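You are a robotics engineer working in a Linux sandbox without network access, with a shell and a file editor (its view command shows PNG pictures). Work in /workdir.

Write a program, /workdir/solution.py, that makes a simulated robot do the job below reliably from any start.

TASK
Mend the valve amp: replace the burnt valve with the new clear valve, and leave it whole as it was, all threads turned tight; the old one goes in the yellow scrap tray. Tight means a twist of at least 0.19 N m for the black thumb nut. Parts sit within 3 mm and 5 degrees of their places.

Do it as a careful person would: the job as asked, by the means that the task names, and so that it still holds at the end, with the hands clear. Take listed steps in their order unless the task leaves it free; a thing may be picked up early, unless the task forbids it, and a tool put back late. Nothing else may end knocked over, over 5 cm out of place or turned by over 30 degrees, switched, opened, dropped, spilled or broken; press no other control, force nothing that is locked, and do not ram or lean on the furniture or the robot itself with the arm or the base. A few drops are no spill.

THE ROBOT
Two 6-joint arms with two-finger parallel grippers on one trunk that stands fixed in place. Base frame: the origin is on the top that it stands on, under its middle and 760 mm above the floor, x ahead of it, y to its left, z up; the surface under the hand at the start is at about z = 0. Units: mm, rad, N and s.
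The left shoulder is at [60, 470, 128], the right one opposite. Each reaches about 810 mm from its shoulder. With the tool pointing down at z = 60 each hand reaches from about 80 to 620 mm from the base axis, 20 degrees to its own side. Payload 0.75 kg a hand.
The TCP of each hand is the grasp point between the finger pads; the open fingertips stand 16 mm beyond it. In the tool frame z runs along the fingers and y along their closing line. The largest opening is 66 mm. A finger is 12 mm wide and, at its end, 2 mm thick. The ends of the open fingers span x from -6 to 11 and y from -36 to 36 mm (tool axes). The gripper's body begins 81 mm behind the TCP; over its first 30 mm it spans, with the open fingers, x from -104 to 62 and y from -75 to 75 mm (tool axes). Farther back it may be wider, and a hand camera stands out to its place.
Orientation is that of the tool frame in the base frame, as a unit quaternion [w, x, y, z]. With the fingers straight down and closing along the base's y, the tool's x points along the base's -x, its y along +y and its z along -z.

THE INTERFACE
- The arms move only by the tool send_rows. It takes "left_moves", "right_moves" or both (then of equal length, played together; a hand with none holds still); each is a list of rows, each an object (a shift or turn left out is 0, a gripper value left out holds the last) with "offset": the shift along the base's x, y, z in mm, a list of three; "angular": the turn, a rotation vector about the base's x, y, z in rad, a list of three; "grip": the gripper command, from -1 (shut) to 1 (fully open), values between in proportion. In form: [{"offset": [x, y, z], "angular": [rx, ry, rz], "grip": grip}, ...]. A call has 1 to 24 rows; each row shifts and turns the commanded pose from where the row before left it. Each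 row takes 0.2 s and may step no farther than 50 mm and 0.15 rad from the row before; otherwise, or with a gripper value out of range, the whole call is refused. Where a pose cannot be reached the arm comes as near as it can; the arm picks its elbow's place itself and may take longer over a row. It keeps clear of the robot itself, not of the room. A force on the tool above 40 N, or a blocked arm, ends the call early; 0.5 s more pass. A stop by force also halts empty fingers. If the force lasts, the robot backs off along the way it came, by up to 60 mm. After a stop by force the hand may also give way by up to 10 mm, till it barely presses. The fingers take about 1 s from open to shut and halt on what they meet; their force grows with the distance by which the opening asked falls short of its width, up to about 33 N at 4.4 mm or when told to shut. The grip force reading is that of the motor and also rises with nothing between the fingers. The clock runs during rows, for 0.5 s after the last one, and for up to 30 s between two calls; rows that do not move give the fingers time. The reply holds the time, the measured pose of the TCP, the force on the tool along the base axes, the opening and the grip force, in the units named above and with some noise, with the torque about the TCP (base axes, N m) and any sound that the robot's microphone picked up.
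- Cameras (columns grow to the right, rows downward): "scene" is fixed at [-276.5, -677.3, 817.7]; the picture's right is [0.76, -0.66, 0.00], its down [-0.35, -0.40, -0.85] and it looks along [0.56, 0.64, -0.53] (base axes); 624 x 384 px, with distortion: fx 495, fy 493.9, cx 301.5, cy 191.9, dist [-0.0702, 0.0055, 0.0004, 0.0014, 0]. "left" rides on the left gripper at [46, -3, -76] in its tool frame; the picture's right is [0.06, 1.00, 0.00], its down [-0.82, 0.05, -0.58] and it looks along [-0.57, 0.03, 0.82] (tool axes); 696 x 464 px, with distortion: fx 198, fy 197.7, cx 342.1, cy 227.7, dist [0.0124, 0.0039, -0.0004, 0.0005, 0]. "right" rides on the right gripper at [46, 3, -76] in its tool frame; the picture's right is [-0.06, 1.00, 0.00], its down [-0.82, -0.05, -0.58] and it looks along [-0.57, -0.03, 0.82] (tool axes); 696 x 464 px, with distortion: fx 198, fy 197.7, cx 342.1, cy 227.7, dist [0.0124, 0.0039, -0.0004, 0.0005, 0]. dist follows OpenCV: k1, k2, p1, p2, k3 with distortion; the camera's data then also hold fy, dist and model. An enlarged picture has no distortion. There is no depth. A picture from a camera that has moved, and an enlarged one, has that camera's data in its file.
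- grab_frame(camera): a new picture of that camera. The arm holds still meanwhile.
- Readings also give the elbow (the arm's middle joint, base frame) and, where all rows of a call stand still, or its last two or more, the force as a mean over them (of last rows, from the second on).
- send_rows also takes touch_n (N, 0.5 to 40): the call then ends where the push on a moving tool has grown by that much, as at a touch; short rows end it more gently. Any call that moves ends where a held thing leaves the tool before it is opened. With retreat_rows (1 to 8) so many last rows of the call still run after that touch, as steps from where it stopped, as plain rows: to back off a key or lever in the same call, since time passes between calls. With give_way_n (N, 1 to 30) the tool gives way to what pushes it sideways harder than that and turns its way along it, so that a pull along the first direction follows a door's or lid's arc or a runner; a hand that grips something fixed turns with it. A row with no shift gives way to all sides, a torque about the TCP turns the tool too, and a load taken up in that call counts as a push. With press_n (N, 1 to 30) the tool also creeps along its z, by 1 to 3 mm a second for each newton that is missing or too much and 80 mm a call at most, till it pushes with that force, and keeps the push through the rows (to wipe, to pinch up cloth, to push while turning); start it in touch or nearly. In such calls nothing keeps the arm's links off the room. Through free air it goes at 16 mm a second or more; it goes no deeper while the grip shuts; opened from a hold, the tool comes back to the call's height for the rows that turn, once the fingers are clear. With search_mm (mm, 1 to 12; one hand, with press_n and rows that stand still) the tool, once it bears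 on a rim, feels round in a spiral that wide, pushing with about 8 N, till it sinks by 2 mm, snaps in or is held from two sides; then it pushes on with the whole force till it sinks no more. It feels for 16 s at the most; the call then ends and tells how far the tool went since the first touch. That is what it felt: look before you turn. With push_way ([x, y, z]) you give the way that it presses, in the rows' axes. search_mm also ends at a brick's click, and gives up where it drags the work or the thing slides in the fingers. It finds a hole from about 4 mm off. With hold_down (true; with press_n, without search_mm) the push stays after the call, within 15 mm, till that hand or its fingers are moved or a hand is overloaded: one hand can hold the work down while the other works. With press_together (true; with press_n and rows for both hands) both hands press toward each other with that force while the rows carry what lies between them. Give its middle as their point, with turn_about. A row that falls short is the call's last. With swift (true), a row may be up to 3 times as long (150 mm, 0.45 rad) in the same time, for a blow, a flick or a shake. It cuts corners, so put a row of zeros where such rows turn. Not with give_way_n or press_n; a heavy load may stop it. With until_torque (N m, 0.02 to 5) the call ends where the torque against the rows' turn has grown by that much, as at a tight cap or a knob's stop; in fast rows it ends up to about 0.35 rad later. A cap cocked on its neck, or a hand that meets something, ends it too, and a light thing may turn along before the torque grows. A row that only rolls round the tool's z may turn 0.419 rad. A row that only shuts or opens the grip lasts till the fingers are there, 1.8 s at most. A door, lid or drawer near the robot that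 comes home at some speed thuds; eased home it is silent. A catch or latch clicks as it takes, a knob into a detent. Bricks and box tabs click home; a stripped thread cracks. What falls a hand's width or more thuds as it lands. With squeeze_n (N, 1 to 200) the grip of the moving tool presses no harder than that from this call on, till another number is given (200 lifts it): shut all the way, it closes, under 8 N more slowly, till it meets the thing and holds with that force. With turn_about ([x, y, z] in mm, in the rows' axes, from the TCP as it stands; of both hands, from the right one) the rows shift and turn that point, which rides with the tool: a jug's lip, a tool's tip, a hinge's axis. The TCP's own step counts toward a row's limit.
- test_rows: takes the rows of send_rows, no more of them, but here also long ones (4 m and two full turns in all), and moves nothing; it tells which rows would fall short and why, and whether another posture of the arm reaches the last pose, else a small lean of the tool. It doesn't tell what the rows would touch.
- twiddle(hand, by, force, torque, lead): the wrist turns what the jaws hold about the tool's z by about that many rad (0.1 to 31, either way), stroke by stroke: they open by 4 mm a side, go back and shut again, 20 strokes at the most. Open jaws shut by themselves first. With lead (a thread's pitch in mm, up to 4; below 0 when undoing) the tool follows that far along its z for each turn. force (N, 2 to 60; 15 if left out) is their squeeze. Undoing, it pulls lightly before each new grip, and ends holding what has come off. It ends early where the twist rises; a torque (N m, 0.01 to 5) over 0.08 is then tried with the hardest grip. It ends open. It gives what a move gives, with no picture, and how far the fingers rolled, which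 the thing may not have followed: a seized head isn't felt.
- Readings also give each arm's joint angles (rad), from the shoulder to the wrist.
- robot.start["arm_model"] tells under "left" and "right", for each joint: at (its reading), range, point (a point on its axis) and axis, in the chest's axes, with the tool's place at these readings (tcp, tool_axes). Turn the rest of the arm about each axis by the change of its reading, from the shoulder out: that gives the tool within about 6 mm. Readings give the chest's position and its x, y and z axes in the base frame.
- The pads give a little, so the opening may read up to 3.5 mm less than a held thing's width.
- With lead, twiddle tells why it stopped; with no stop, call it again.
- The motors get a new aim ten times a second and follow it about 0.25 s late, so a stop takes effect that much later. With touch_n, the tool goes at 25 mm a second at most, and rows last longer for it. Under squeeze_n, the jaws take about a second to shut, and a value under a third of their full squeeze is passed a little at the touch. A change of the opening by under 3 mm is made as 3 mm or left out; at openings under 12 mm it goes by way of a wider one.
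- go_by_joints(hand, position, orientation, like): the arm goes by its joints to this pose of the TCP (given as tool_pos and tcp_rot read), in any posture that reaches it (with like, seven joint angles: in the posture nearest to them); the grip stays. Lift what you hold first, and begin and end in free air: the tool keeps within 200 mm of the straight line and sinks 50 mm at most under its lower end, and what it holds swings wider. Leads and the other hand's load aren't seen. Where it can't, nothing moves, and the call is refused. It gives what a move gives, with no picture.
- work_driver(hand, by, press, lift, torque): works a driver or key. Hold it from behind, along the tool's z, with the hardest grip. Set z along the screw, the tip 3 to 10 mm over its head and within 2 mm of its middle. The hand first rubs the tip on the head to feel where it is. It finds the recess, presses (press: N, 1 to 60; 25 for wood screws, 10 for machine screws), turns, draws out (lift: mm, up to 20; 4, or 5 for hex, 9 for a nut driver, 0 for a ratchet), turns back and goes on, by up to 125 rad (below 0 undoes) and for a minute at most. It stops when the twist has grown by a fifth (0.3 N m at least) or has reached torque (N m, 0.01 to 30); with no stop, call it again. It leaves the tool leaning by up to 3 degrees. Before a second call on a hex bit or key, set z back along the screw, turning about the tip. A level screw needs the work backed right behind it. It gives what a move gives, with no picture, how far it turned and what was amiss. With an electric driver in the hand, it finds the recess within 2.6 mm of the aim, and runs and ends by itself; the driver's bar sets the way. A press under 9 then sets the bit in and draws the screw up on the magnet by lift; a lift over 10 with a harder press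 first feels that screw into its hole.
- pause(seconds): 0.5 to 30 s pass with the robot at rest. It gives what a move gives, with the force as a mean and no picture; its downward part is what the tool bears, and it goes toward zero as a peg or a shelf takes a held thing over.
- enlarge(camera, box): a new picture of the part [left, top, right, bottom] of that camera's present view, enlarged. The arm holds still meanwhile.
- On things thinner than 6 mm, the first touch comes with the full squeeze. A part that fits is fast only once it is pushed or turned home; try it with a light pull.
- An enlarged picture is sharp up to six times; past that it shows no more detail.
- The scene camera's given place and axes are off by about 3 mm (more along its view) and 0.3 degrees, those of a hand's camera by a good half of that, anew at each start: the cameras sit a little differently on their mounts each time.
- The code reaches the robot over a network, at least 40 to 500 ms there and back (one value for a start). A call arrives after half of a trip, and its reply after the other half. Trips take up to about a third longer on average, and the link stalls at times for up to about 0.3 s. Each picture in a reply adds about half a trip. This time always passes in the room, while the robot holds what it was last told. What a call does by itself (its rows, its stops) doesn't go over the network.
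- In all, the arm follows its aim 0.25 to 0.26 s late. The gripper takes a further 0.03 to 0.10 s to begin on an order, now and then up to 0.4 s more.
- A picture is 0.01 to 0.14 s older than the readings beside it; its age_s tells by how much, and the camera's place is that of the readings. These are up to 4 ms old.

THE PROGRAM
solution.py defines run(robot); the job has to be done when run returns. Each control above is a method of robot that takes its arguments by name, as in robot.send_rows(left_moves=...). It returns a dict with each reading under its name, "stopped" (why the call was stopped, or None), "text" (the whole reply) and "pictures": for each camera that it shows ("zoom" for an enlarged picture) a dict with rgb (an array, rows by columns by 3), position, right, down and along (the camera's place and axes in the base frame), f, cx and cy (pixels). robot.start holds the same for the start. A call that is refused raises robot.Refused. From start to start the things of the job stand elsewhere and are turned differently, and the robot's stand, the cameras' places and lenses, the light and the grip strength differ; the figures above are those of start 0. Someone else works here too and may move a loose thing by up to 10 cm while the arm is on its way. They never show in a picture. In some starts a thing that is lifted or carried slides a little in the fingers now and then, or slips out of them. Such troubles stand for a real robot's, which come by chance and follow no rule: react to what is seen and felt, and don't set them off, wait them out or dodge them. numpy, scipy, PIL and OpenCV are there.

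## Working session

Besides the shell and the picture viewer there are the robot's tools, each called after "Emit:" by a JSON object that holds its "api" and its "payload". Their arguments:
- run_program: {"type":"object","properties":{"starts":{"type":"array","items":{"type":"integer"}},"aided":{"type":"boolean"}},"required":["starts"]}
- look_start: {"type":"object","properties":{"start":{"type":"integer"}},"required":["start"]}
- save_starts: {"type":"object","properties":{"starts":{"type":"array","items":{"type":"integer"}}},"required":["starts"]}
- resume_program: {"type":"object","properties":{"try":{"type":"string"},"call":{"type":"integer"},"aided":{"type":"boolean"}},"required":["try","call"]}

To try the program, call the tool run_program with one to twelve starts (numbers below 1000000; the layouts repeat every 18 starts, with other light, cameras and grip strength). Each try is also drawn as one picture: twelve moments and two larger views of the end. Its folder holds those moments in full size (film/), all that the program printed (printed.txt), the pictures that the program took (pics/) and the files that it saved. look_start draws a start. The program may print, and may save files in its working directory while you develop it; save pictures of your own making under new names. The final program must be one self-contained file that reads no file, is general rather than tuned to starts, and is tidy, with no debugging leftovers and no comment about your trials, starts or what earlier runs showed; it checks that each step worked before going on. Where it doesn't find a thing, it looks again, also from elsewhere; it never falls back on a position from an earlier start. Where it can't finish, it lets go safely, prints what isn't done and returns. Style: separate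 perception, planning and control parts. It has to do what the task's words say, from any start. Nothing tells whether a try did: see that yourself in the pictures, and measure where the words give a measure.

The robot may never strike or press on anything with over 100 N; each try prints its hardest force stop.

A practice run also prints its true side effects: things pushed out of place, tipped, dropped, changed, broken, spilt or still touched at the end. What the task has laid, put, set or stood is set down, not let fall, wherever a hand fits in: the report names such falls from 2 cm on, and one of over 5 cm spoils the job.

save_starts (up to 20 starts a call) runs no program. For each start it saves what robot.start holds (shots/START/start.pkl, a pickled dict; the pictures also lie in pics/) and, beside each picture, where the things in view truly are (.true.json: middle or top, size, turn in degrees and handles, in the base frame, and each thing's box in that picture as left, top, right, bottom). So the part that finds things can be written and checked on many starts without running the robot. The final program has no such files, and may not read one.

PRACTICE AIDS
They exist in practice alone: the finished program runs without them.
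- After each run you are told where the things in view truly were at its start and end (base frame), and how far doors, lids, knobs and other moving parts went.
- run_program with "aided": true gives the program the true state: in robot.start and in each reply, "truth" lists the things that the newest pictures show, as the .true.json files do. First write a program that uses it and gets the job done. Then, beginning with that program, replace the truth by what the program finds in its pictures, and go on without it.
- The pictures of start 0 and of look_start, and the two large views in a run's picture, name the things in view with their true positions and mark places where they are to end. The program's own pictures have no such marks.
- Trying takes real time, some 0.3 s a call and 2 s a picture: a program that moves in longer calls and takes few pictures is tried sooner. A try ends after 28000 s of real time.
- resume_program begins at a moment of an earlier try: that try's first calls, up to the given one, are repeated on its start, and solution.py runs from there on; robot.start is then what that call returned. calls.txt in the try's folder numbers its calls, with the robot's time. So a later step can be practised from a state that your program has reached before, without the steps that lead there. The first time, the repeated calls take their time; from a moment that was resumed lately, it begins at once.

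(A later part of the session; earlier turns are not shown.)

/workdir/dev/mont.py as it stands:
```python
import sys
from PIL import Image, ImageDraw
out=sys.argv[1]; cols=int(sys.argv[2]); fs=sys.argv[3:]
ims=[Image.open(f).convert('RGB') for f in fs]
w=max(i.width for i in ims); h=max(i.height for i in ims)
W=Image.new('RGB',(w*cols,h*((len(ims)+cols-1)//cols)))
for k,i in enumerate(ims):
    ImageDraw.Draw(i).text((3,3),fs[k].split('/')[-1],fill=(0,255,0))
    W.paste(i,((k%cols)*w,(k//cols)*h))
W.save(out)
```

Emit:
{"api": "run_program", "payload": {"starts": [211,212,213,214,215,216,217,218,219,220,221,222]}}

```text
start 211: the program ran to its end; ended at 757 s after 542 calls; force stops 0; side effects: none; picture: runs/064_start211/film.png
truly, at the start (base frame, mm): red valve amp middle [258.0, 150.0, 88.0], turned -90.0 degrees; steel valve guard middle [240.0, 150.0, 146.0], turned -90.0 degrees; clear valve middle [240.0, 186.0, 103.0], turned -90.0 degrees; clear valve middle [220.0, -35.0, 54.0], turned -90.0 degrees; black thumb nut middle [240.0, 242.0, 158.0], turned -90.0 degrees; black thumb nut middle [240.0, 58.0, 158.0], turned -90.0 degrees; burnt valve middle [240.0, 114.0, 103.0], turned -90.0 degrees; amp scrap top [309.0, -82.0, 15.0], turned -90.0 degrees; music box lid middle [268.0, -630.0, 80.0], turned to -0.0 degrees (shut 0.0, open 100.0); valve amp leaflet middle [464.0, 356.0, 133.0], turned -90.0 degrees; coffee mill crank middle [490.0, -383.0, 101.0], turned to 0.0 degrees (shut 0.0, open 360.0); coffee bean jar middle [470.0, -470.0, 50.0], turned -90.0 degrees; music box crank middle [280.0, -657.0, 40.0], turned to 0.0 degrees (shut 0.0, open 360.0); music box middle [270.0, -630.0, 38.0], turned -90.0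 degrees; coffee pot middle [270.0, -263.0, 45.0], turned 90.0 degrees; tea glass middle [450.0, -620.0, 43.0], turned 90.0 degrees
truly, at the end (base frame, mm): red valve amp middle [258.0, 150.0, 88.0], turned -90.0 degrees; steel valve guard middle [239.0, 150.0, 145.0], turned -90.0 degrees; clear valve middle [240.0, 186.0, 103.0], turned -90.0 degrees; clear valve middle [240.0, 114.0, 103.0], turned -90.0 degrees; black thumb nut middle [240.0, 242.0, 158.0], turned -147.0 degrees; black thumb nut middle [239.0, 58.0, 158.0], turned -141.0 degrees; burnt valve middle [312.0, -74.0, 30.0], turned 158.0 degrees; amp scrap top [309.0, -82.0, 15.0], turned -90.0 degrees; music box lid middle [268.0, -630.0, 80.0], turned to -0.0 degrees (shut 0.0, open 100.0); coffee mill crank middle [490.0, -383.0, 101.0], turned to 0.0 degrees (shut 0.0, open 360.0); coffee bean jar middle [470.0, -470.0, 50.0], turned -90.0 degrees; repair work board middle [265.0, 150.0, 13.0], turned -90.0 degrees; music box crank middle [280.0, -657.0, 40.0], turned to 0.0 degrees (shut 0.0, open 360.0); soda stand head middle [530.0, 70.0, 385.0], slid to 0.0 (shut 0.0, open 150.0); music box middle [270.0, -630.0, 38.0], turned -90.0 degrees; coffee pot middle [270.0, -263.0, 45.0], turned 90.0 degrees
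truly, parts that move: music box lid turns from 0 (shut) to 100 (open) degrees: -0 at the start, -0 to -0 on the way, -0 at the end; coffee mill crank turns from 0 (shut) to 360 (open) degrees: 0 at the start, 0 to 0 on the way, 0 at the end; music box crank turns from 0 (shut) to 360 (open) degrees: 0 at the start, 0 to 0 on the way, 0 at the end; soda stand head slides from 0 (shut) to 150 (open) mm: 0 at the start, 0 to 0 on the way, 0 at the end; soda siphon stand gas button slides from 0 (shut) to 6 (open) mm: -0 at the start, -0 to -0 on the way, -0 at the end
Thumb nut 1 is tight at 0.36 N m.
Thumb nut 2 is tight at 0.35 N m.
The amp is mended.

start 212: the program ran to its end; ended at 832 s after 549 calls; force stops 0; side effects: none; picture: runs/064_start212/film.png
truly, at the start (base frame, mm): red valve amp middle [258.0, 150.0, 88.0], turned -90.0 degrees; steel valve guard middle [240.0, 150.0, 146.0], turned -90.0 degrees; clear valve middle [240.0, 186.0, 103.0], turned -90.0 degrees; clear valve middle [220.0, -35.0, 54.0], turned -90.0 degrees; black thumb nut middle [240.0, 242.0, 158.0], turned -90.0 degrees; black thumb nut middle [240.0, 58.0, 158.0], turned -90.0 degrees; burnt valve middle [240.0, 114.0, 103.0], turned -90.0 degrees; amp scrap top [309.0, -82.0, 15.0], turned -90.0 degrees; music box lid middle [268.0, -630.0, 80.0], turned to -0.0 degrees (shut 0.0, open 100.0); coffee mill crank middle [490.0, -383.0, 101.0], turned to 0.0 degrees (shut 0.0, open 360.0); valve amp leaflet middle [464.0, 356.0, 133.0], turned -90.0 degrees; coffee bean jar middle [470.0, -470.0, 50.0], turned -90.0 degrees; coffee pot middle [270.0, -263.0, 45.0], turned 90.0 degrees; music box crank middle [280.0, -657.0, 40.0], turned to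 0.0 degrees (shut 0.0, open 360.0); music box middle [270.0, -630.0, 38.0], turned -90.0 degrees; tea glass middle [450.0, -620.0, 43.0], turned 90.0 degrees
truly, at the end (base frame, mm): red valve amp middle [258.0, 150.0, 88.0], turned -90.0 degrees; steel valve guard middle [241.0, 149.0, 145.0], turned -90.0 degrees; clear valve middle [240.0, 186.0, 103.0], turned -90.0 degrees; clear valve middle [240.0, 114.0, 103.0], turned -90.0 degrees; black thumb nut middle [240.0, 242.0, 158.0], turned -166.0 degrees; black thumb nut middle [240.0, 58.0, 158.0], turned -158.0 degrees; burnt valve middle [315.0, -72.0, 30.0], turned 158.0 degrees; amp scrap top [309.0, -82.0, 15.0], turned -90.0 degrees; music box lid middle [268.0, -630.0, 80.0], turned to -0.0 degrees (shut 0.0, open 100.0); coffee mill crank middle [490.0, -383.0, 101.0], turned to 0.0 degrees (shut 0.0, open 360.0); coffee bean jar middle [470.0, -470.0, 50.0], turned -90.0 degrees; repair work board middle [265.0, 150.0, 13.0], turned -90.0 degrees; soda stand head middle [530.0, 70.0, 385.0], slid to 0.0 (shut 0.0, open 150.0); coffee pot middle [270.0, -263.0, 45.0], turned 90.0 degrees; music box crank middle [280.0, -657.0, 40.0], turned to 0.0 degrees (shut 0.0, open 360.0); music box middle [270.0, -630.0, 38.0], turned -90.0 degrees
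truly, parts that move: music box lid turns from 0 (shut) to 100 (open) degrees: -0 at the start, -0 to -0 on the way, -0 at the end; coffee mill crank turns from 0 (shut) to 360 (open) degrees: 0 at the start, 0 to 0 on the way, 0 at the end; music box crank turns from 0 (shut) to 360 (open) degrees: 0 at the start, 0 to 0 on the way, 0 at the end; soda stand head slides from 0 (shut) to 150 (open) mm: 0 at the start, 0 to 0 on the way, 0 at the end; soda siphon stand gas button slides from 0 (shut) to 6 (open) mm: -0 at the start, -0 to -0 on the way, -0 at the end
Thumb nut 1 is tight at 0.34 N m.
Thumb nut 2 is tight at 0.40 N m.
The amp is mended.

start 213: the program ran to its end; ended at 824 s after 490 calls; force stops 0; side effects: none; picture: runs/064_start213/film.png
truly, at the start (base frame, mm): red valve amp middle [258.0, 150.0, 88.0], turned -90.0 degrees; steel valve guard middle [240.0, 150.0, 146.0], turned -90.0 degrees; clear valve middle [240.0, 186.0, 103.0], turned -90.0 degrees; clear valve middle [220.0, -35.0, 54.0], turned -90.0 degrees; black thumb nut middle [240.0, 242.0, 158.0], turned -90.0 degrees; black thumb nut middle [240.0, 58.0, 158.0], turned -90.0 degrees; burnt valve middle [240.0, 114.0, 103.0], turned -90.0 degrees; amp scrap top [309.0, -82.0, 15.0], turned -90.0 degrees; valve amp leaflet middle [464.0, 356.0, 133.0], turned -90.0 degrees; music box lid middle [268.0, -630.0, 80.0], turned to -0.0 degrees (shut 0.0, open 100.0); coffee mill crank middle [490.0, -383.0, 101.0], turned to 0.0 degrees (shut 0.0, open 360.0); soda stand head middle [530.0, 70.0, 385.0], slid to 0.0 (shut 0.0, open 150.0); coffee bean jar middle [470.0, -470.0, 50.0], turned -90.0 degrees; soda siphon stand gas button middle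 [530.0, 70.0, 411.0], slid to -0.0 (shut 0.0, open 6.0); music box crank middle [280.0, -657.0, 40.0], turned to 0.0 degrees (shut 0.0, open 360.0); music box middle [270.0, -630.0, 38.0], turned -90.0 degrees
truly, at the end (base frame, mm): red valve amp middle [257.0, 151.0, 88.0], turned -90.0 degrees; steel valve guard middle [240.0, 150.0, 145.0], turned -90.0 degrees; clear valve middle [239.0, 187.0, 103.0], turned -90.0 degrees; clear valve middle [239.0, 115.0, 103.0], turned -90.0 degrees; black thumb nut middle [240.0, 243.0, 158.0], turned -143.0 degrees; black thumb nut middle [239.0, 59.0, 158.0], turned 150.0 degrees; burnt valve middle [306.0, -78.0, 31.0], turned -174.0 degrees; amp scrap top [309.0, -82.0, 15.0], turned -90.0 degrees; music box lid middle [268.0, -630.0, 80.0], turned to -0.0 degrees (shut 0.0, open 100.0); coffee mill crank middle [490.0, -383.0, 101.0], turned to 0.0 degrees (shut 0.0, open 360.0); coffee bean jar middle [470.0, -470.0, 50.0], turned -90.0 degrees; repair work board middle [265.0, 150.0, 13.0], turned -90.0 degrees; music box crank middle [280.0, -657.0, 40.0], turned to 0.0 degrees (shut 0.0, open 360.0); music box middle [270.0, -630.0, 38.0], turned -90.0 degrees; coffee pot middle [270.0, -263.0, 45.0], turned 90.0 degrees; soda stand head middle [530.0, 70.0, 385.0], slid to 0.0 (shut 0.0, open 150.0)
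truly, parts that move: music box lid turns from 0 (shut) to 100 (open) degrees: -0 at the start, -0 to -0 on the way, -0 at the end; coffee mill crank turns from 0 (shut) to 360 (open) degrees: 0 at the start, 0 to 0 on the way, 0 at the end; soda stand head slides from 0 (shut) to 150 (open) mm: 0 at the start, 0 to 0 on the way, 0 at the end; soda siphon stand gas button slides from 0 (shut) to 6 (open) mm: -0 at the start, -0 to -0 on the way, -0 at the end; music box crank turns from 0 (shut) to 360 (open) degrees: 0 at the start, 0 to 0 on the way, 0 at the end
Thumb nut 1 is tight at 0.35 N m.
Thumb nut 2 is tight at 0.34 N m.
The amp is mended.

start 214: the program ran to its end; ended at 680 s after 510 calls; force stops 0; side effects: none; picture: runs/064_start214/film.png
truly, at the start (base frame, mm): red valve amp middle [258.0, 150.0, 88.0], turned -90.0 degrees; steel valve guard middle [240.0, 150.0, 146.0], turned -90.0 degrees; clear valve middle [240.0, 186.0, 103.0], turned -90.0 degrees; clear valve middle [220.0, -35.0, 54.0], turned -90.0 degrees; black thumb nut middle [240.0, 242.0, 158.0], turned -90.0 degrees; black thumb nut middle [240.0, 58.0, 158.0], turned -90.0 degrees; burnt valve middle [240.0, 114.0, 103.0], turned -90.0 degrees; amp scrap top [309.0, -82.0, 15.0], turned -90.0 degrees; music box lid middle [268.0, -630.0, 80.0], turned to -0.0 degrees (shut 0.0, open 100.0); coffee mill crank middle [490.0, -383.0, 101.0], turned to 0.0 degrees (shut 0.0, open 360.0); coffee bean jar middle [470.0, -470.0, 50.0], turned -90.0 degrees; music box crank middle [280.0, -657.0, 40.0], turned to 0.0 degrees (shut 0.0, open 360.0); music box middle [270.0, -630.0, 38.0], turned -90.0 degrees; coffee pot middle [270.0, -263.0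, 45.0], turned 90.0 degrees; valve amp leaflet middle [464.0, 356.0, 133.0], turned -90.0 degrees; tea glass middle [450.0, -620.0, 43.0], turned 90.0 degrees
truly, at the end (base frame, mm): red valve amp middle [258.0, 150.0, 88.0], turned -90.0 degrees; steel valve guard middle [241.0, 150.0, 145.0], turned -90.0 degrees; clear valve middle [240.0, 186.0, 103.0], turned -90.0 degrees; clear valve middle [240.0, 114.0, 103.0], turned -90.0 degrees; black thumb nut middle [240.0, 242.0, 158.0], turned -160.0 degrees; black thumb nut middle [240.0, 58.0, 158.0], turned -131.0 degrees; burnt valve middle [312.0, -76.0, 31.0], turned 157.0 degrees; amp scrap top [309.0, -82.0, 15.0], turned -90.0 degrees; music box lid middle [268.0, -630.0, 80.0], turned to -0.0 degrees (shut 0.0, open 100.0); coffee mill crank middle [490.0, -383.0, 101.0], turned to 0.0 degrees (shut 0.0, open 360.0); coffee bean jar middle [470.0, -470.0, 50.0], turned -90.0 degrees; repair work board middle [265.0, 150.0, 13.0], turned -90.0 degrees; music box crank middle [280.0, -657.0, 40.0], turned to 0.0 degrees (shut 0.0, open 360.0); music box middle [270.0, -630.0, 38.0], turned -90.0 degrees; soda stand head middle [530.0, 70.0, 385.0], slid to 0.0 (shut 0.0, open 150.0); coffee pot middle [270.0, -263.0, 45.0], turned 90.0 degrees
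truly, parts that move: music box lid turns from 0 (shut) to 100 (open) degrees: -0 at the start, -0 to -0 on the way, -0 at the end; coffee mill crank turns from 0 (shut) to 360 (open) degrees: 0 at the start, 0 to 0 on the way, 0 at the end; music box crank turns from 0 (shut) to 360 (open) degrees: 0 at the start, 0 to 0 on the way, 0 at the end; soda stand head slides from 0 (shut) to 150 (open) mm: 0 at the start, 0 to 0 on the way, 0 at the end; soda siphon stand gas button slides from 0 (shut) to 6 (open) mm: -0 at the start, -0 to -0 on the way, -0 at the end
Thumb nut 1 is tight at 0.38 N m.
Thumb nut 2 is tight at 0.41 N m.
The amp is mended.

start 215: the program ran to its end; ended at 760 s after 561 calls; force stops 0; side effects: none; picture: runs/064_start215/film.png
truly, at the start (base frame, mm): red valve amp middle [258.0, 150.0, 88.0], turned -90.0 degrees; steel valve guard middle [240.0, 150.0, 146.0], turned -90.0 degrees; clear valve middle [240.0, 186.0, 103.0], turned -90.0 degrees; clear valve middle [220.0, -35.0, 54.0], turned -90.0 degrees; black thumb nut middle [240.0, 242.0, 158.0], turned -90.0 degrees; black thumb nut middle [240.0, 58.0, 158.0], turned -90.0 degrees; burnt valve middle [240.0, 114.0, 103.0], turned -90.0 degrees; amp scrap top [309.0, -82.0, 15.0], turned -90.0 degrees; valve amp leaflet middle [464.0, 356.0, 133.0], turned -90.0 degrees; music box lid middle [268.0, -630.0, 80.0], turned to -0.0 degrees (shut 0.0, open 100.0); coffee mill crank middle [490.0, -383.0, 101.0], turned to 0.0 degrees (shut 0.0, open 360.0); coffee bean jar middle [470.0, -470.0, 50.0], turned -90.0 degrees; music box crank middle [280.0, -657.0, 40.0], turned to 0.0 degrees (shut 0.0, open 360.0); music box middle [270.0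, -630.0, 38.0], turned -90.0 degrees; coffee pot middle [270.0, -263.0, 45.0], turned 90.0 degrees; soda stand head middle [530.0, 70.0, 385.0], slid to 0.0 (shut 0.0, open 150.0)
truly, at the end (base frame, mm): red valve amp middle [235.0, 162.0, 88.0], turned -83.0 degrees; steel valve guard middle [217.0, 160.0, 145.0], turned -83.0 degrees; clear valve middle [213.0, 195.0, 103.0], turned -83.0 degrees; clear valve middle [221.0, 124.0, 103.0], turned -83.0 degrees; black thumb nut middle [206.0, 251.0, 158.0], turned -127.0 degrees; black thumb nut middle [228.0, 68.0, 158.0], turned -148.0 degrees; burnt valve middle [307.0, -68.0, 38.0], turned -115.0 degrees; amp scrap top [311.0, -88.0, 15.0], turned -90.0 degrees; music box lid middle [268.0, -630.0, 80.0], turned to -0.0 degrees (shut 0.0, open 100.0); coffee mill crank middle [490.0, -383.0, 101.0], turned to 0.0 degrees (shut 0.0, open 360.0); coffee bean jar middle [470.0, -470.0, 50.0], turned -90.0 degrees; music box crank middle [280.0, -657.0, 40.0], turned to 0.0 degrees (shut 0.0, open 360.0); repair work board middle [265.0, 151.0, 13.0], turned -90.0 degrees; music box middle [270.0, -630.0, 38.0], turned -90.0 degrees; coffee pot middle [270.0, -263.0, 45.0], turned 90.0 degrees; tea glass middle [450.0, -620.0, 43.0], turned 90.0 degrees
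truly, parts that move: music box lid turns from 0 (shut) to 100 (open) degrees: -0 at the start, -0 to -0 on the way, -0 at the end; coffee mill crank turns from 0 (shut) to 360 (open) degrees: 0 at the start, 0 to 0 on the way, 0 at the end; music box crank turns from 0 (shut) to 360 (open) degrees: 0 at the start, 0 to 0 on the way, 0 at the end; soda stand head slides from 0 (shut) to 150 (open) mm: 0 at the start, 0 to 0 on the way, 0 at the end; soda siphon stand gas button slides from 0 (shut) to 6 (open) mm: -0 at the start, -0 to -0 on the way, -0 at the end
Trouble: the fingers did not shut on the thumb nut.
Trouble: the amp is not where it should be.
Thumb nut 1 is tight at 0.40 N m.
Thumb nut 2 is tight at 0.34 N m.
The amp is mended.

start 216: the program ran to its end; ended at 649 s after 491 calls; force stops 0; side effects: none; picture: runs/064_start216/film.png
truly, at the start (base frame, mm): red valve amp middle [258.0, 150.0, 88.0], turned -90.0 degrees; steel valve guard middle [240.0, 150.0, 146.0], turned -90.0 degrees; clear valve middle [240.0, 186.0, 103.0], turned -90.0 degrees; clear valve middle [220.0, -35.0, 54.0], turned -90.0 degrees; black thumb nut middle [240.0, 242.0, 158.0], turned -90.0 degrees; black thumb nut middle [240.0, 58.0, 158.0], turned -90.0 degrees; burnt valve middle [240.0, 114.0, 103.0], turned -90.0 degrees; amp scrap top [309.0, -82.0, 15.0], turned -90.0 degrees; music box lid middle [268.0, -630.0, 80.0], turned to -0.0 degrees (shut 0.0, open 100.0); coffee mill crank middle [490.0, -383.0, 101.0], turned to 0.0 degrees (shut 0.0, open 360.0); valve amp leaflet middle [464.0, 356.0, 133.0], turned -90.0 degrees; coffee bean jar middle [470.0, -470.0, 50.0], turned -90.0 degrees; music box crank middle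 [280.0, -657.0, 40.0], turned to 0.0 degrees (shut 0.0, open 360.0); music box middle [270.0, -630.0, 38.0], turned -90.0 degrees; coffee pot middle [270.0, -263.0, 45.0], turned 90.0 degrees; tea glass middle [450.0, -620.0, 43.0], turned 90.0 degrees
truly, at the end (base frame, mm): red valve amp middle [258.0, 149.0, 88.0], turned -90.0 degrees; steel valve guard middle [241.0, 150.0, 145.0], turned -90.0 degrees; clear valve middle [240.0, 185.0, 103.0], turned -90.0 degrees; clear valve middle [240.0, 113.0, 103.0], turned -91.0 degrees; black thumb nut middle [240.0, 241.0, 158.0], turned -155.0 degrees; black thumb nut middle [240.0, 57.0, 158.0], turned -171.0 degrees; burnt valve middle [313.0, -78.0, 30.0], turned 172.0 degrees; amp scrap top [309.0, -83.0, 15.0], turned -90.0 degrees; music box lid middle [268.0, -630.0, 80.0], turned to -0.0 degrees (shut 0.0, open 100.0); coffee mill crank middle [490.0, -383.0, 101.0], turned to 0.0 degrees (shut 0.0, open 360.0); coffee bean jar middle [470.0, -470.0, 50.0], turned -90.0 degrees; music box crank middle [280.0, -657.0, 40.0], turned to 0.0 degrees (shut 0.0, open 360.0); music box middle [270.0, -630.0, 38.0], turned -90.0 degrees; soda stand head middle [530.0, 70.0, 385.0], slid to 0.0 (shut 0.0, open 150.0); repair work board middle [265.0, 150.0, 13.0], turned -90.0 degrees; coffee pot middle [270.0, -263.0, 45.0], turned 90.0 degrees
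truly, parts that move: music box lid turns from 0 (shut) to 100 (open) degrees: -0 at the start, -0 to -0 on the way, -0 at the end; coffee mill crank turns from 0 (shut) to 360 (open) degrees: 0 at the start, 0 to 0 on the way, 0 at the end; music box crank turns from 0 (shut) to 360 (open) degrees: 0 at the start, 0 to 0 on the way, 0 at the end; soda stand head slides from 0 (shut) to 150 (open) mm: 0 at the start, 0 to 0 on the way, 0 at the end; soda siphon stand gas button slides from 0 (shut) to 6 (open) mm: -0 at the start, -0 to -0 on the way, -0 at the end
Thumb nut 1 is tight at 0.34 N m.
Thumb nut 2 is tight at 0.34 N m.
The amp is mended.

start 217: the program ran to its end; ended at 756 s after 493 calls; force stops 0; side effects: none; picture: runs/064_start217/film.png
truly, at the start (base frame, mm): red valve amp middle [258.0, 150.0, 88.0], turned -90.0 degrees; steel valve guard middle [240.0, 150.0, 146.0], turned -90.0 degrees; clear valve middle [240.0, 186.0, 103.0], turned -90.0 degrees; clear valve middle [220.0, -35.0, 54.0], turned -90.0 degrees; black thumb nut middle [240.0, 242.0, 158.0], turned -90.0 degrees; black thumb nut middle [240.0, 58.0, 158.0], turned -90.0 degrees; burnt valve middle [240.0, 114.0, 103.0], turned -90.0 degrees; amp scrap top [309.0, -82.0, 15.0], turned -90.0 degrees; valve amp leaflet middle [464.0, 356.0, 133.0], turned -90.0 degrees; music box lid middle [268.0, -630.0, 80.0], turned to -0.0 degrees (shut 0.0, open 100.0); coffee mill crank middle [490.0, -383.0, 101.0], turned to 0.0 degrees (shut 0.0, open 360.0); coffee bean jar middle [470.0, -470.0, 50.0], turned -90.0 degrees; music box crank middle [280.0, -657.0, 40.0], turned to 0.0 degrees (shut 0.0, open 360.0); music box middle [270.0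, -630.0, 38.0], turned -90.0 degrees; soda stand head middle [530.0, 70.0, 385.0], slid to 0.0 (shut 0.0, open 150.0); soda siphon stand gas button middle [530.0, 70.0, 411.0], slid to -0.0 (shut 0.0, open 6.0)
truly, at the end (base frame, mm): red valve amp middle [258.0, 150.0, 88.0], turned -90.0 degrees; steel valve guard middle [240.0, 150.0, 145.0], turned -90.0 degrees; clear valve middle [240.0, 186.0, 103.0], turned -90.0 degrees; clear valve middle [240.0, 114.0, 103.0], turned -90.0 degrees; black thumb nut middle [240.0, 242.0, 158.0], turned -144.0 degrees; black thumb nut middle [240.0, 58.0, 158.0], turned -139.0 degrees; burnt valve middle [308.0, -77.0, 31.0], turned -173.0 degrees; amp scrap top [309.0, -82.0, 15.0], turned -90.0 degrees; music box lid middle [268.0, -630.0, 80.0], turned to -0.0 degrees (shut 0.0, open 100.0); coffee mill crank middle [490.0, -383.0, 101.0], turned to 0.0 degrees (shut 0.0, open 360.0); coffee bean jar middle [470.0, -470.0, 50.0], turned -90.0 degrees; repair work board middle [265.0, 150.0, 13.0], turned -90.0 degrees; music box crank middle [280.0, -657.0, 40.0], turned to 0.0 degrees (shut 0.0, open 360.0); music box middle [270.0, -630.0, 38.0], turned -90.0 degrees; soda stand head middle [530.0, 70.0, 385.0], slid to 0.0 (shut 0.0, open 150.0); coffee pot middle [270.0, -263.0, 45.0], turned 90.0 degrees
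truly, parts that move: music box lid turns from 0 (shut) to 100 (open) degrees: -0 at the start, -0 to -0 on the way, -0 at the end; coffee mill crank turns from 0 (shut) to 360 (open) degrees: 0 at the start, 0 to 0 on the way, 0 at the end; music box crank turns from 0 (shut) to 360 (open) degrees: 0 at the start, 0 to 0 on the way, 0 at the end; soda stand head slides from 0 (shut) to 150 (open) mm: 0 at the start, 0 to 0 on the way, 0 at the end; soda siphon stand gas button slides from 0 (shut) to 6 (open) mm: -0 at the start, -0 to -0 on the way, -0 at the end
Thumb nut 1 is tight at 0.34 N m.
Thumb nut 2 is tight at 0.35 N m.
The amp is mended.

start 218: the program ran to its end; ended at 672 s after 516 calls; force stops 0; side effects: none; picture: runs/064_start218/film.png
truly, at the start (base frame, mm): red valve amp middle [258.0, 150.0, 88.0], turned -90.0 degrees; steel valve guard middle [240.0, 150.0, 146.0], turned -90.0 degrees; clear valve middle [240.0, 186.0, 103.0], turned -90.0 degrees; clear valve middle [220.0, -35.0, 54.0], turned -90.0 degrees; black thumb nut middle [240.0, 242.0, 158.0], turned -90.0 degrees; black thumb nut middle [240.0, 58.0, 158.0], turned -90.0 degrees; burnt valve middle [240.0, 114.0, 103.0], turned -90.0 degrees; amp scrap top [309.0, -82.0, 15.0], turned -90.0 degrees; valve amp leaflet middle [464.0, 356.0, 133.0], turned -90.0 degrees; music box lid middle [268.0, -630.0, 80.0], turned to -0.0 degrees (shut 0.0, open 100.0); coffee mill crank middle [490.0, -383.0, 101.0], turned to 0.0 degrees (shut 0.0, open 360.0); coffee bean jar middle [470.0, -470.0, 50.0], turned -90.0 degrees; coffee pot middle [270.0, -263.0, 45.0], turned 90.0 degrees; music box crank middle [280.0, -657.0, 40.0], turned to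 0.0 degrees (shut 0.0, open 360.0); music box middle [270.0, -630.0, 38.0], turned -90.0 degrees; tea glass middle [450.0, -620.0, 43.0], turned 90.0 degrees
truly, at the end (base frame, mm): red valve amp middle [258.0, 150.0, 88.0], turned -90.0 degrees; steel valve guard middle [240.0, 150.0, 145.0], turned -90.0 degrees; clear valve middle [240.0, 186.0, 103.0], turned -90.0 degrees; clear valve middle [240.0, 114.0, 103.0], turned -91.0 degrees; black thumb nut middle [240.0, 242.0, 158.0], turned -159.0 degrees; black thumb nut middle [240.0, 58.0, 158.0], turned -135.0 degrees; burnt valve middle [308.0, -74.0, 31.0], turned -173.0 degrees; amp scrap top [309.0, -85.0, 15.0], turned -90.0 degrees; music box lid middle [268.0, -630.0, 80.0], turned to -0.0 degrees (shut 0.0, open 100.0); coffee mill crank middle [490.0, -383.0, 101.0], turned to 0.0 degrees (shut 0.0, open 360.0); coffee bean jar middle [470.0, -470.0, 50.0], turned -90.0 degrees; repair work board middle [265.0, 150.0, 13.0], turned -90.0 degrees; soda stand head middle [530.0, 70.0, 385.0], slid to 0.0 (shut 0.0, open 150.0); coffee pot middle [270.0, -263.0, 45.0], turned 90.0 degrees; music box crank middle [280.0, -657.0, 40.0], turned to 0.0 degrees (shut 0.0, open 360.0); music box middle [270.0, -630.0, 38.0], turned -90.0 degrees
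truly, parts that move: music box lid turns from 0 (shut) to 100 (open) degrees: -0 at the start, -0 to -0 on the way, -0 at the end; coffee mill crank turns from 0 (shut) to 360 (open) degrees: 0 at the start, 0 to 0 on the way, 0 at the end; music box crank turns from 0 (shut) to 360 (open) degrees: 0 at the start, 0 to 0 on the way, 0 at the end; soda stand head slides from 0 (shut) to 150 (open) mm: 0 at the start, 0 to 0 on the way, 0 at the end; soda siphon stand gas button slides from 0 (shut) to 6 (open) mm: -0 at the start, -0 to -0 on the way, -0 at the end
Trouble: the hand was held up on its way.
Thumb nut 1 is tight at 0.43 N m.
Thumb nut 2 is tight at 0.33 N m.
The amp is mended.

start 219: the program ran to its end; ended at 687 s after 493 calls; force stops 0; side effects: none; picture: runs/064_start219/film.png
truly, at the start (base frame, mm): red valve amp middle [258.0, 150.0, 88.0], turned -90.0 degrees; steel valve guard middle [240.0, 150.0, 146.0], turned -90.0 degrees; clear valve middle [240.0, 186.0, 103.0], turned -90.0 degrees; clear valve middle [220.0, -35.0, 54.0], turned -90.0 degrees; black thumb nut middle [240.0, 242.0, 158.0], turned -90.0 degrees; black thumb nut middle [240.0, 58.0, 158.0], turned -90.0 degrees; burnt valve middle [240.0, 114.0, 103.0], turned -90.0 degrees; amp scrap top [309.0, -82.0, 15.0], turned -90.0 degrees; music box lid middle [268.0, -630.0, 80.0], turned to -0.0 degrees (shut 0.0, open 100.0); valve amp leaflet middle [464.0, 356.0, 133.0], turned -90.0 degrees; coffee mill crank middle [490.0, -383.0, 101.0], turned to 0.0 degrees (shut 0.0, open 360.0); coffee bean jar middle [470.0, -470.0, 50.0], turned -90.0 degrees; music box crank middle [280.0, -657.0, 40.0], turned to 0.0 degrees (shut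 0.0, open 360.0); music box middle [270.0, -630.0, 38.0], turned -90.0 degrees; coffee pot middle [270.0, -263.0, 45.0], turned 90.0 degrees; tea glass middle [450.0, -620.0, 43.0], turned 90.0 degrees
truly, at the end (base frame, mm): red valve amp middle [258.0, 150.0, 88.0], turned -90.0 degrees; steel valve guard middle [241.0, 151.0, 145.0], turned -90.0 degrees; clear valve middle [240.0, 186.0, 103.0], turned -90.0 degrees; clear valve middle [240.0, 114.0, 103.0], turned -89.0 degrees; black thumb nut middle [240.0, 242.0, 158.0], turned -155.0 degrees; black thumb nut middle [240.0, 58.0, 158.0], turned -151.0 degrees; burnt valve middle [310.0, -76.0, 31.0], turned -173.0 degrees; amp scrap top [309.0, -82.0, 15.0], turned -90.0 degrees; music box lid middle [268.0, -630.0, 80.0], turned to -0.0 degrees (shut 0.0, open 100.0); coffee mill crank middle [490.0, -383.0, 101.0], turned to 0.0 degrees (shut 0.0, open 360.0); coffee bean jar middle [470.0, -470.0, 50.0], turned -90.0 degrees; repair work board middle [265.0, 150.0, 13.0], turned -90.0 degrees; music box crank middle [280.0, -657.0, 40.0], turned to 0.0 degrees (shut 0.0, open 360.0); music box middle [270.0, -630.0, 38.0], turned -90.0 degrees; soda stand head middle [530.0, 70.0, 385.0], slid to 0.0 (shut 0.0, open 150.0); coffee pot middle [270.0, -263.0, 45.0], turned 90.0 degrees
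truly, parts that move: music box lid turns from 0 (shut) to 100 (open) degrees: -0 at the start, -0 to -0 on the way, -0 at the end; coffee mill crank turns from 0 (shut) to 360 (open) degrees: 0 at the start, 0 to 0 on the way, 0 at the end; music box crank turns from 0 (shut) to 360 (open) degrees: 0 at the start, 0 to 0 on the way, 0 at the end; soda stand head slides from 0 (shut) to 150 (open) mm: 0 at the start, 0 to 0 on the way, 0 at the end
Thumb nut 1 is tight at 0.41 N m.
Thumb nut 2 is tight at 0.34 N m.
The amp is mended.

start 220: the program ran to its end; ended at 689 s after 513 calls; force stops 0; side effects: none; picture: runs/064_start220/film.png
truly, at the start (base frame, mm): red valve amp middle [258.0, 150.0, 88.0], turned -90.0 degrees; steel valve guard middle [240.0, 150.0, 146.0], turned -90.0 degrees; clear valve middle [240.0, 186.0, 103.0], turned -90.0 degrees; clear valve middle [220.0, -35.0, 54.0], turned -90.0 degrees; black thumb nut middle [240.0, 242.0, 158.0], turned -90.0 degrees; black thumb nut middle [240.0, 58.0, 158.0], turned -90.0 degrees; burnt valve middle [240.0, 114.0, 103.0], turned -90.0 degrees; amp scrap top [309.0, -82.0, 15.0], turned -90.0 degrees; valve amp leaflet middle [464.0, 356.0, 133.0], turned -90.0 degrees; music box lid middle [268.0, -630.0, 80.0], turned to -0.0 degrees (shut 0.0, open 100.0); coffee mill crank middle [490.0, -383.0, 101.0], turned to 0.0 degrees (shut 0.0, open 360.0); coffee bean jar middle [470.0, -470.0, 50.0], turned -90.0 degrees; coffee pot middle [270.0, -263.0, 45.0], turned 90.0 degrees; music box crank middle [280.0, -657.0, 40.0], turned to 0.0 degrees (shut 0.0, open 360.0); music box middle [270.0, -630.0, 38.0], turned -90.0 degrees; tea glass middle [450.0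, -620.0, 43.0], turned 90.0 degrees
truly, at the end (base frame, mm): red valve amp middle [258.0, 151.0, 88.0], turned -90.0 degrees; steel valve guard middle [240.0, 151.0, 145.0], turned -90.0 degrees; clear valve middle [240.0, 187.0, 103.0], turned -90.0 degrees; clear valve middle [239.0, 115.0, 103.0], turned -90.0 degrees; black thumb nut middle [240.0, 243.0, 158.0], turned -172.0 degrees; black thumb nut middle [239.0, 59.0, 158.0], turned -147.0 degrees; burnt valve middle [308.0, -75.0, 31.0], turned -173.0 degrees; amp scrap top [309.0, -83.0, 15.0], turned -90.0 degrees; music box lid middle [268.0, -630.0, 80.0], turned to -0.0 degrees (shut 0.0, open 100.0); coffee mill crank middle [490.0, -383.0, 101.0], turned to 0.0 degrees (shut 0.0, open 360.0); coffee bean jar middle [470.0, -470.0, 50.0], turned -90.0 degrees; repair work board middle [265.0, 150.0, 13.0], turned -90.0 degrees; coffee pot middle [270.0, -263.0, 45.0], turned 90.0 degrees; music box crank middle [280.0, -657.0, 40.0], turned to 0.0 degrees (shut 0.0, open 360.0); music box middle [270.0, -630.0, 38.0], turned -90.0 degrees; soda stand head middle [530.0, 70.0, 385.0], slid to 0.0 (shut 0.0, open 150.0)
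truly, parts that move: music box lid turns from 0 (shut) to 100 (open) degrees: -0 at the start, -0 to -0 on the way, -0 at the end; coffee mill crank turns from 0 (shut) to 360 (open) degrees: 0 at the start, 0 to 0 on the way, 0 at the end; music box crank turns from 0 (shut) to 360 (open) degrees: 0 at the start, 0 to 0 on the way, 0 at the end; soda stand head slides from 0 (shut) to 150 (open) mm: 0 at the start, 0 to 0 on the way, 0 at the end; soda siphon stand gas button slides from 0 (shut) to 6 (open) mm: -0 at the start, -0 to -0 on the way, -0 at the end
Thumb nut 1 is tight at 0.34 N m.
Thumb nut 2 is tight at 0.34 N m.
The amp is mended.

start 221: the program ran to its end; ended at 661 s after 501 calls; force stops 0; side effects: none; picture: runs/064_start221/film.png
truly, at the start (base frame, mm): red valve amp middle [258.0, 150.0, 88.0], turned -90.0 degrees; steel valve guard middle [240.0, 150.0, 146.0], turned -90.0 degrees; clear valve middle [240.0, 186.0, 103.0], turned -90.0 degrees; clear valve middle [220.0, -35.0, 54.0], turned -90.0 degrees; black thumb nut middle [240.0, 242.0, 158.0], turned -90.0 degrees; black thumb nut middle [240.0, 58.0, 158.0], turned -90.0 degrees; burnt valve middle [240.0, 114.0, 103.0], turned -90.0 degrees; amp scrap top [309.0, -82.0, 15.0], turned -90.0 degrees; valve amp leaflet middle [464.0, 356.0, 133.0], turned -90.0 degrees; music box lid middle [268.0, -630.0, 80.0], turned to -0.0 degrees (shut 0.0, open 100.0); coffee mill crank middle [490.0, -383.0, 101.0], turned to 0.0 degrees (shut 0.0, open 360.0); coffee bean jar middle [470.0, -470.0, 50.0], turned -90.0 degrees; music box crank middle [280.0, -657.0, 40.0], turned to 0.0 degrees (shut 0.0, open 360.0); coffee pot middle [270.0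, -263.0, 45.0], turned 90.0 degrees; music box middle [270.0, -630.0, 38.0], turned -90.0 degrees; tea glass middle [450.0, -620.0, 43.0], turned 90.0 degrees
truly, at the end (base frame, mm): red valve amp middle [258.0, 150.0, 88.0], turned -90.0 degrees; steel valve guard middle [241.0, 150.0, 145.0], turned -90.0 degrees; clear valve middle [240.0, 186.0, 103.0], turned -90.0 degrees; clear valve middle [240.0, 114.0, 103.0], turned -90.0 degrees; black thumb nut middle [240.0, 242.0, 158.0], turned -170.0 degrees; black thumb nut middle [240.0, 58.0, 158.0], turned 155.0 degrees; burnt valve middle [311.0, -82.0, 31.0], turned 172.0 degrees; amp scrap top [309.0, -82.0, 15.0], turned -90.0 degrees; music box lid middle [268.0, -630.0, 80.0], turned to -0.0 degrees (shut 0.0, open 100.0); coffee mill crank middle [490.0, -383.0, 101.0], turned to 0.0 degrees (shut 0.0, open 360.0); coffee bean jar middle [470.0, -470.0, 50.0], turned -90.0 degrees; repair work board middle [265.0, 150.0, 13.0], turned -90.0 degrees; coffee pot middle [270.0, -263.0, 45.0], turned 90.0 degrees; music box crank middle [280.0, -657.0, 40.0], turned to 0.0 degrees (shut 0.0, open 360.0); music box middle [270.0, -630.0, 38.0], turned -90.0 degrees; soda stand head middle [530.0, 70.0, 385.0], slid to 0.0 (shut 0.0, open 150.0)
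truly, parts that move: music box lid turns from 0 (shut) to 100 (open) degrees: -0 at the start, -0 to -0 on the way, -0 at the end; coffee mill crank turns from 0 (shut) to 360 (open) degrees: 0 at the start, 0 to 0 on the way, 0 at the end; music box crank turns from 0 (shut) to 360 (open) degrees: 0 at the start, 0 to 0 on the way, 0 at the end; soda stand head slides from 0 (shut) to 150 (open) mm: 0 at the start, 0 to 0 on the way, 0 at the end; soda siphon stand gas button slides from 0 (shut) to 6 (open) mm: -0 at the start, -0 to -0 on the way, -0 at the end
Thumb nut 1 is tight at 0.35 N m.
Thumb nut 2 is tight at 0.41 N m.
The amp is mended.

start 222: the program ran to its end; ended at 753 s after 572 calls; force stops 0; side effects: none; picture: runs/064_start222/film.png
truly, at the start (base frame, mm): red valve amp middle [258.0, 150.0, 88.0], turned -90.0 degrees; steel valve guard middle [240.0, 150.0, 146.0], turned -90.0 degrees; clear valve middle [240.0, 186.0, 103.0], turned -90.0 degrees; clear valve middle [220.0, -35.0, 54.0], turned -90.0 degrees; black thumb nut middle [240.0, 242.0, 158.0], turned -90.0 degrees; black thumb nut middle [240.0, 58.0, 158.0], turned -90.0 degrees; burnt valve middle [240.0, 114.0, 103.0], turned -90.0 degrees; amp scrap top [309.0, -82.0, 15.0], turned -90.0 degrees; music box lid middle [268.0, -630.0, 80.0], turned to -0.0 degrees (shut 0.0, open 100.0); coffee mill crank middle [490.0, -383.0, 101.0], turned to 0.0 degrees (shut 0.0, open 360.0); valve amp leaflet middle [464.0, 356.0, 133.0], turned -90.0 degrees; coffee bean jar middle [470.0, -470.0, 50.0], turned -90.0 degrees; music box crank middle [280.0, -657.0, 40.0], turned to 0.0 degrees (shut 0.0, open 360.0); music box middle [270.0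, -630.0, 38.0], turned -90.0 degrees; coffee pot middle [270.0, -263.0, 45.0], turned 90.0 degrees; soda stand head middle [530.0, 70.0, 385.0], slid to 0.0 (shut 0.0, open 150.0)
truly, at the end (base frame, mm): red valve amp middle [258.0, 150.0, 88.0], turned -90.0 degrees; steel valve guard middle [240.0, 150.0, 145.0], turned -90.0 degrees; clear valve middle [240.0, 186.0, 103.0], turned -90.0 degrees; clear valve middle [240.0, 114.0, 103.0], turned -90.0 degrees; black thumb nut middle [240.0, 242.0, 158.0], turned -129.0 degrees; black thumb nut middle [239.0, 58.0, 158.0], turned -140.0 degrees; burnt valve middle [314.0, -79.0, 31.0], turned 173.0 degrees; amp scrap top [309.0, -82.0, 15.0], turned -90.0 degrees; music box lid middle [268.0, -630.0, 80.0], turned to -0.0 degrees (shut 0.0, open 100.0); coffee mill crank middle [490.0, -383.0, 101.0], turned to 0.0 degrees (shut 0.0, open 360.0); coffee bean jar middle [470.0, -470.0, 50.0], turned -90.0 degrees; repair work board middle [265.0, 150.0, 13.0], turned -90.0 degrees; music box crank middle [280.0, -657.0, 40.0], turned to 0.0 degrees (shut 0.0, open 360.0); music box middle [270.0, -630.0, 38.0], turned -90.0 degrees; coffee pot middle [270.0, -263.0, 45.0], turned 90.0 degrees; soda stand head middle [530.0, 70.0, 385.0], slid to 0.0 (shut 0.0, open 150.0)
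truly, parts that move: music box lid turns from 0 (shut) to 100 (open) degrees: -0 at the start, -0 to -0 on the way, -0 at the end; coffee mill crank turns from 0 (shut) to 360 (open) degrees: 0 at the start, 0 to 0 on the way, 0 at the end; music box crank turns from 0 (shut) to 360 (open) degrees: 0 at the start, 0 to 0 on the way, 0 at the end; soda stand head slides from 0 (shut) to 150 (open) mm: 0 at the start, 0 to 0 on the way, 0 at the end; soda siphon stand gas button slides from 0 (shut) to 6 (open) mm: -0 at the start, -0 to -0 on the way, -0 at the end
Trouble: the hand was held up on its way.
Trouble: the thumb nut is not where it should be.
Thumb nut 1 is tight at 0.36 N m.
Thumb nut 2 is tight at 0.41 N m.
The amp is mended.
```

View /workdir/runs/064_start215/film.png

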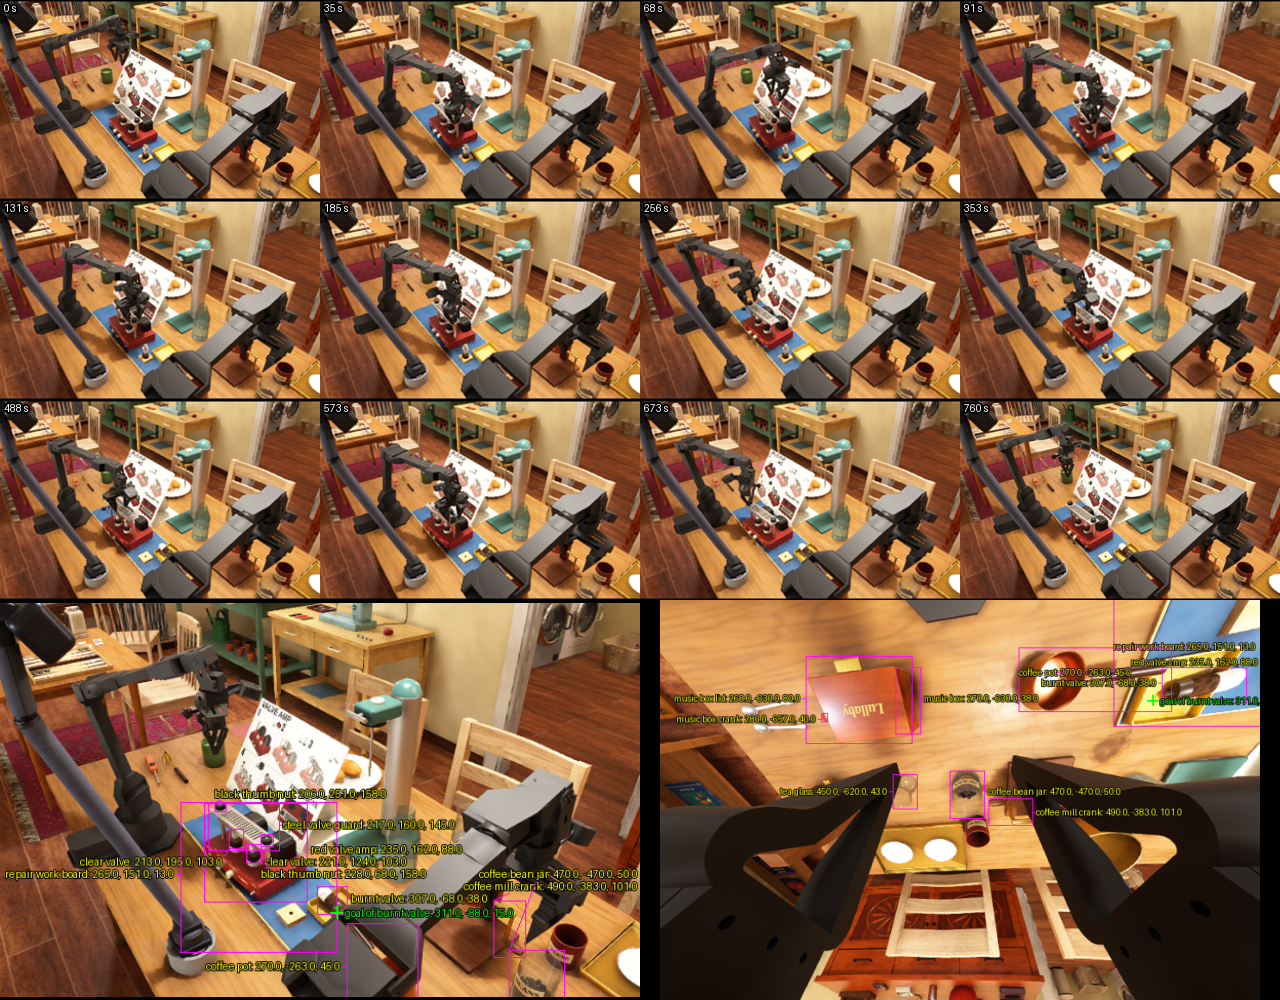

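```bash
cd /workdir; ls runs/064_start215 runs/064_start215/film; ls runs/064_start215/pics | wc -l; ls runs/064_start215/pics | head -8; head -c 2500 runs/064_start215/calls.txt; cat dev/pc.py
```

```text
runs/064_start215:
calls.txt
film
film.png
pics
printed.txt
solution.py

runs/064_start215/film:
00_0s.png
01_35s.png
02_68s.png
03_91s.png
04_131s.png
05_185s.png
06_256s.png
07_353s.png
08_488s.png
09_573s.png
10_673s.png
11_760s.png
280
000_left.json
000_left.png
000_right.json
000_right.png
000_scene.json
000_scene.png
005_left.json
005_left.png
1 1.8 s go_by_joints
2 2.6 s send_rows
3 5.2 s send_rows
4 5.3 s grab_frame
5 8.2 s send_rows
6 8.3 s grab_frame
7 11.2 s send_rows
8 11.3 s grab_frame
9 14.5 s send_rows
10 14.6 s grab_frame
11 17.5 s send_rows
12 17.6 s grab_frame
13 19.0 s grab_frame
14 23.2 s send_rows
15 24.4 s send_rows
16 24.5 s grab_frame
17 24.8 s enlarge
18 26.1 s send_rows
19 27.3 s send_rows
20 27.4 s grab_frame
21 28.6 s send_rows
22 29.6 s send_rows
23 30.6 s send_rows
24 31.6 s send_rows
25 32.7 s send_rows
26 34.8 s send_rows
27 37.0 s send_rows
28 37.1 s grab_frame
29 38.4 s send_rows
30 39.4 s send_rows
31 40.4 s send_rows
32 41.5 s send_rows
33 42.5 s send_rows
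34 43.5 s send_rows
35 44.5 s send_rows
36 45.5 s send_rows
37 46.9 s send_rows
38 48.4 s send_rows
39 49.8 s send_rows
40 50.6 s go_by_joints
41 51.9 s send_rows
42 53.0 s send_rows
43 55.6 s send_rows
44 57.6 s send_rows
45 57.8 s grab_frame
46 60.7 s send_rows
47 60.8 s grab_frame
48 62.3 s grab_frame
49 62.6 s enlarge
50 63.3 s enlarge
51 63.7 s enlarge
52 64.2 s enlarge
53 65.0 s enlarge
54 67.5 s send_rows
55 67.6 s grab_frame
56 67.9 s enlarge
57 68.5 s enlarge
58 69.0 s enlarge
59 69.9 s enlarge
60 70.8 s enlarge
61 72.8 s send_rows
62 72.9 s grab_frame
63 73.2 s enlarge
64 73.8 s enlarge
65 74.2 s enlarge
66 75.0 s enlarge
67 75.8 s enlarge
68 77.5 s send_rows
69 77.7 s grab_frame
70 77.9 s enlarge
71 79.4 s send_rows
72 80.6 s send_rows
73 82.6 s send_rows
74 83.8 s send_rows
75 84.0 s grab_frame
76 84.3 s enlarge
77 85.8 s send_rows
78 87.0 s send_rows
79 87.1 s grab_frame
80 88.3 s send_rows
81 89.3 s send_rows
82 90.3 s send_rows
83 91.3 s send_rows
84 92.3 s send_rows
85 93.8 s send_rows
86 96.0 s send_rows
87 96.1 s grab_frame
88 97.4 s send_rows
89 98.5 s send_rows
90 99.5 s send_rows
91 100.5 s send_rows
92 101.5 s send_rows
93 102.6 s send_rows
94 103.6 s send_rows
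95 104.6 s send_rows
96 105.8 s send_rows
97 108.5 s send_rows
98 111.7 s send_rows
99 112.9 s send_rows
100 116.3 s send_rows
101 116.4 s grab_frame
102 117.6 s send_rows
103 118.6 s send_rows
104 119.6 s send_rows
105 120.6 s send_rows
106 121.7 s send_rows
107 122.7 s send_rows
108 123.7 s send_rows
109 125.5 s send_rows
110 128.9 s send_rows
111 130.6 s send_rows
112 134.0 s send_rows
113 134.1 s grab_frame
114 135.3 s send_rows
115 136.3 s send_rows
116 138.3 s send_rows
117 141.8 s send_rows
118 143.8 s send_rows
119 147.4 s send_rows
120 147.5 s grab_frame
121 148.7 s send_rows
122 149.8 s send_rows
123 151.6 s send_rows
124 155import sys,glob,os
# pc.py RUN call... : picture files of these calls
r='/workdir/runs/'+sys.argv[1]; fs=sorted(glob.glob(r+'/pics/*.png'),key=lambda f:int(os.path.basename(f).split('_')[0]))[3:]
calls=[int(l.split()[0]) for l in open(r+'/calls.txt') if l.split()[-1] in('grab_frame','enlarge')]
assert len(fs)==len(calls),(len(fs),len(calls))
print(*[fs[calls.index(int(c))] for c in sys.argv[2:]])
```

```bash
cd /workdir && python dev/mont.py v/a.png 3 $(python dev/pc.py 064_start215 4 12 16 20 28 45 47 75 79)
```

```text
(no output)
```

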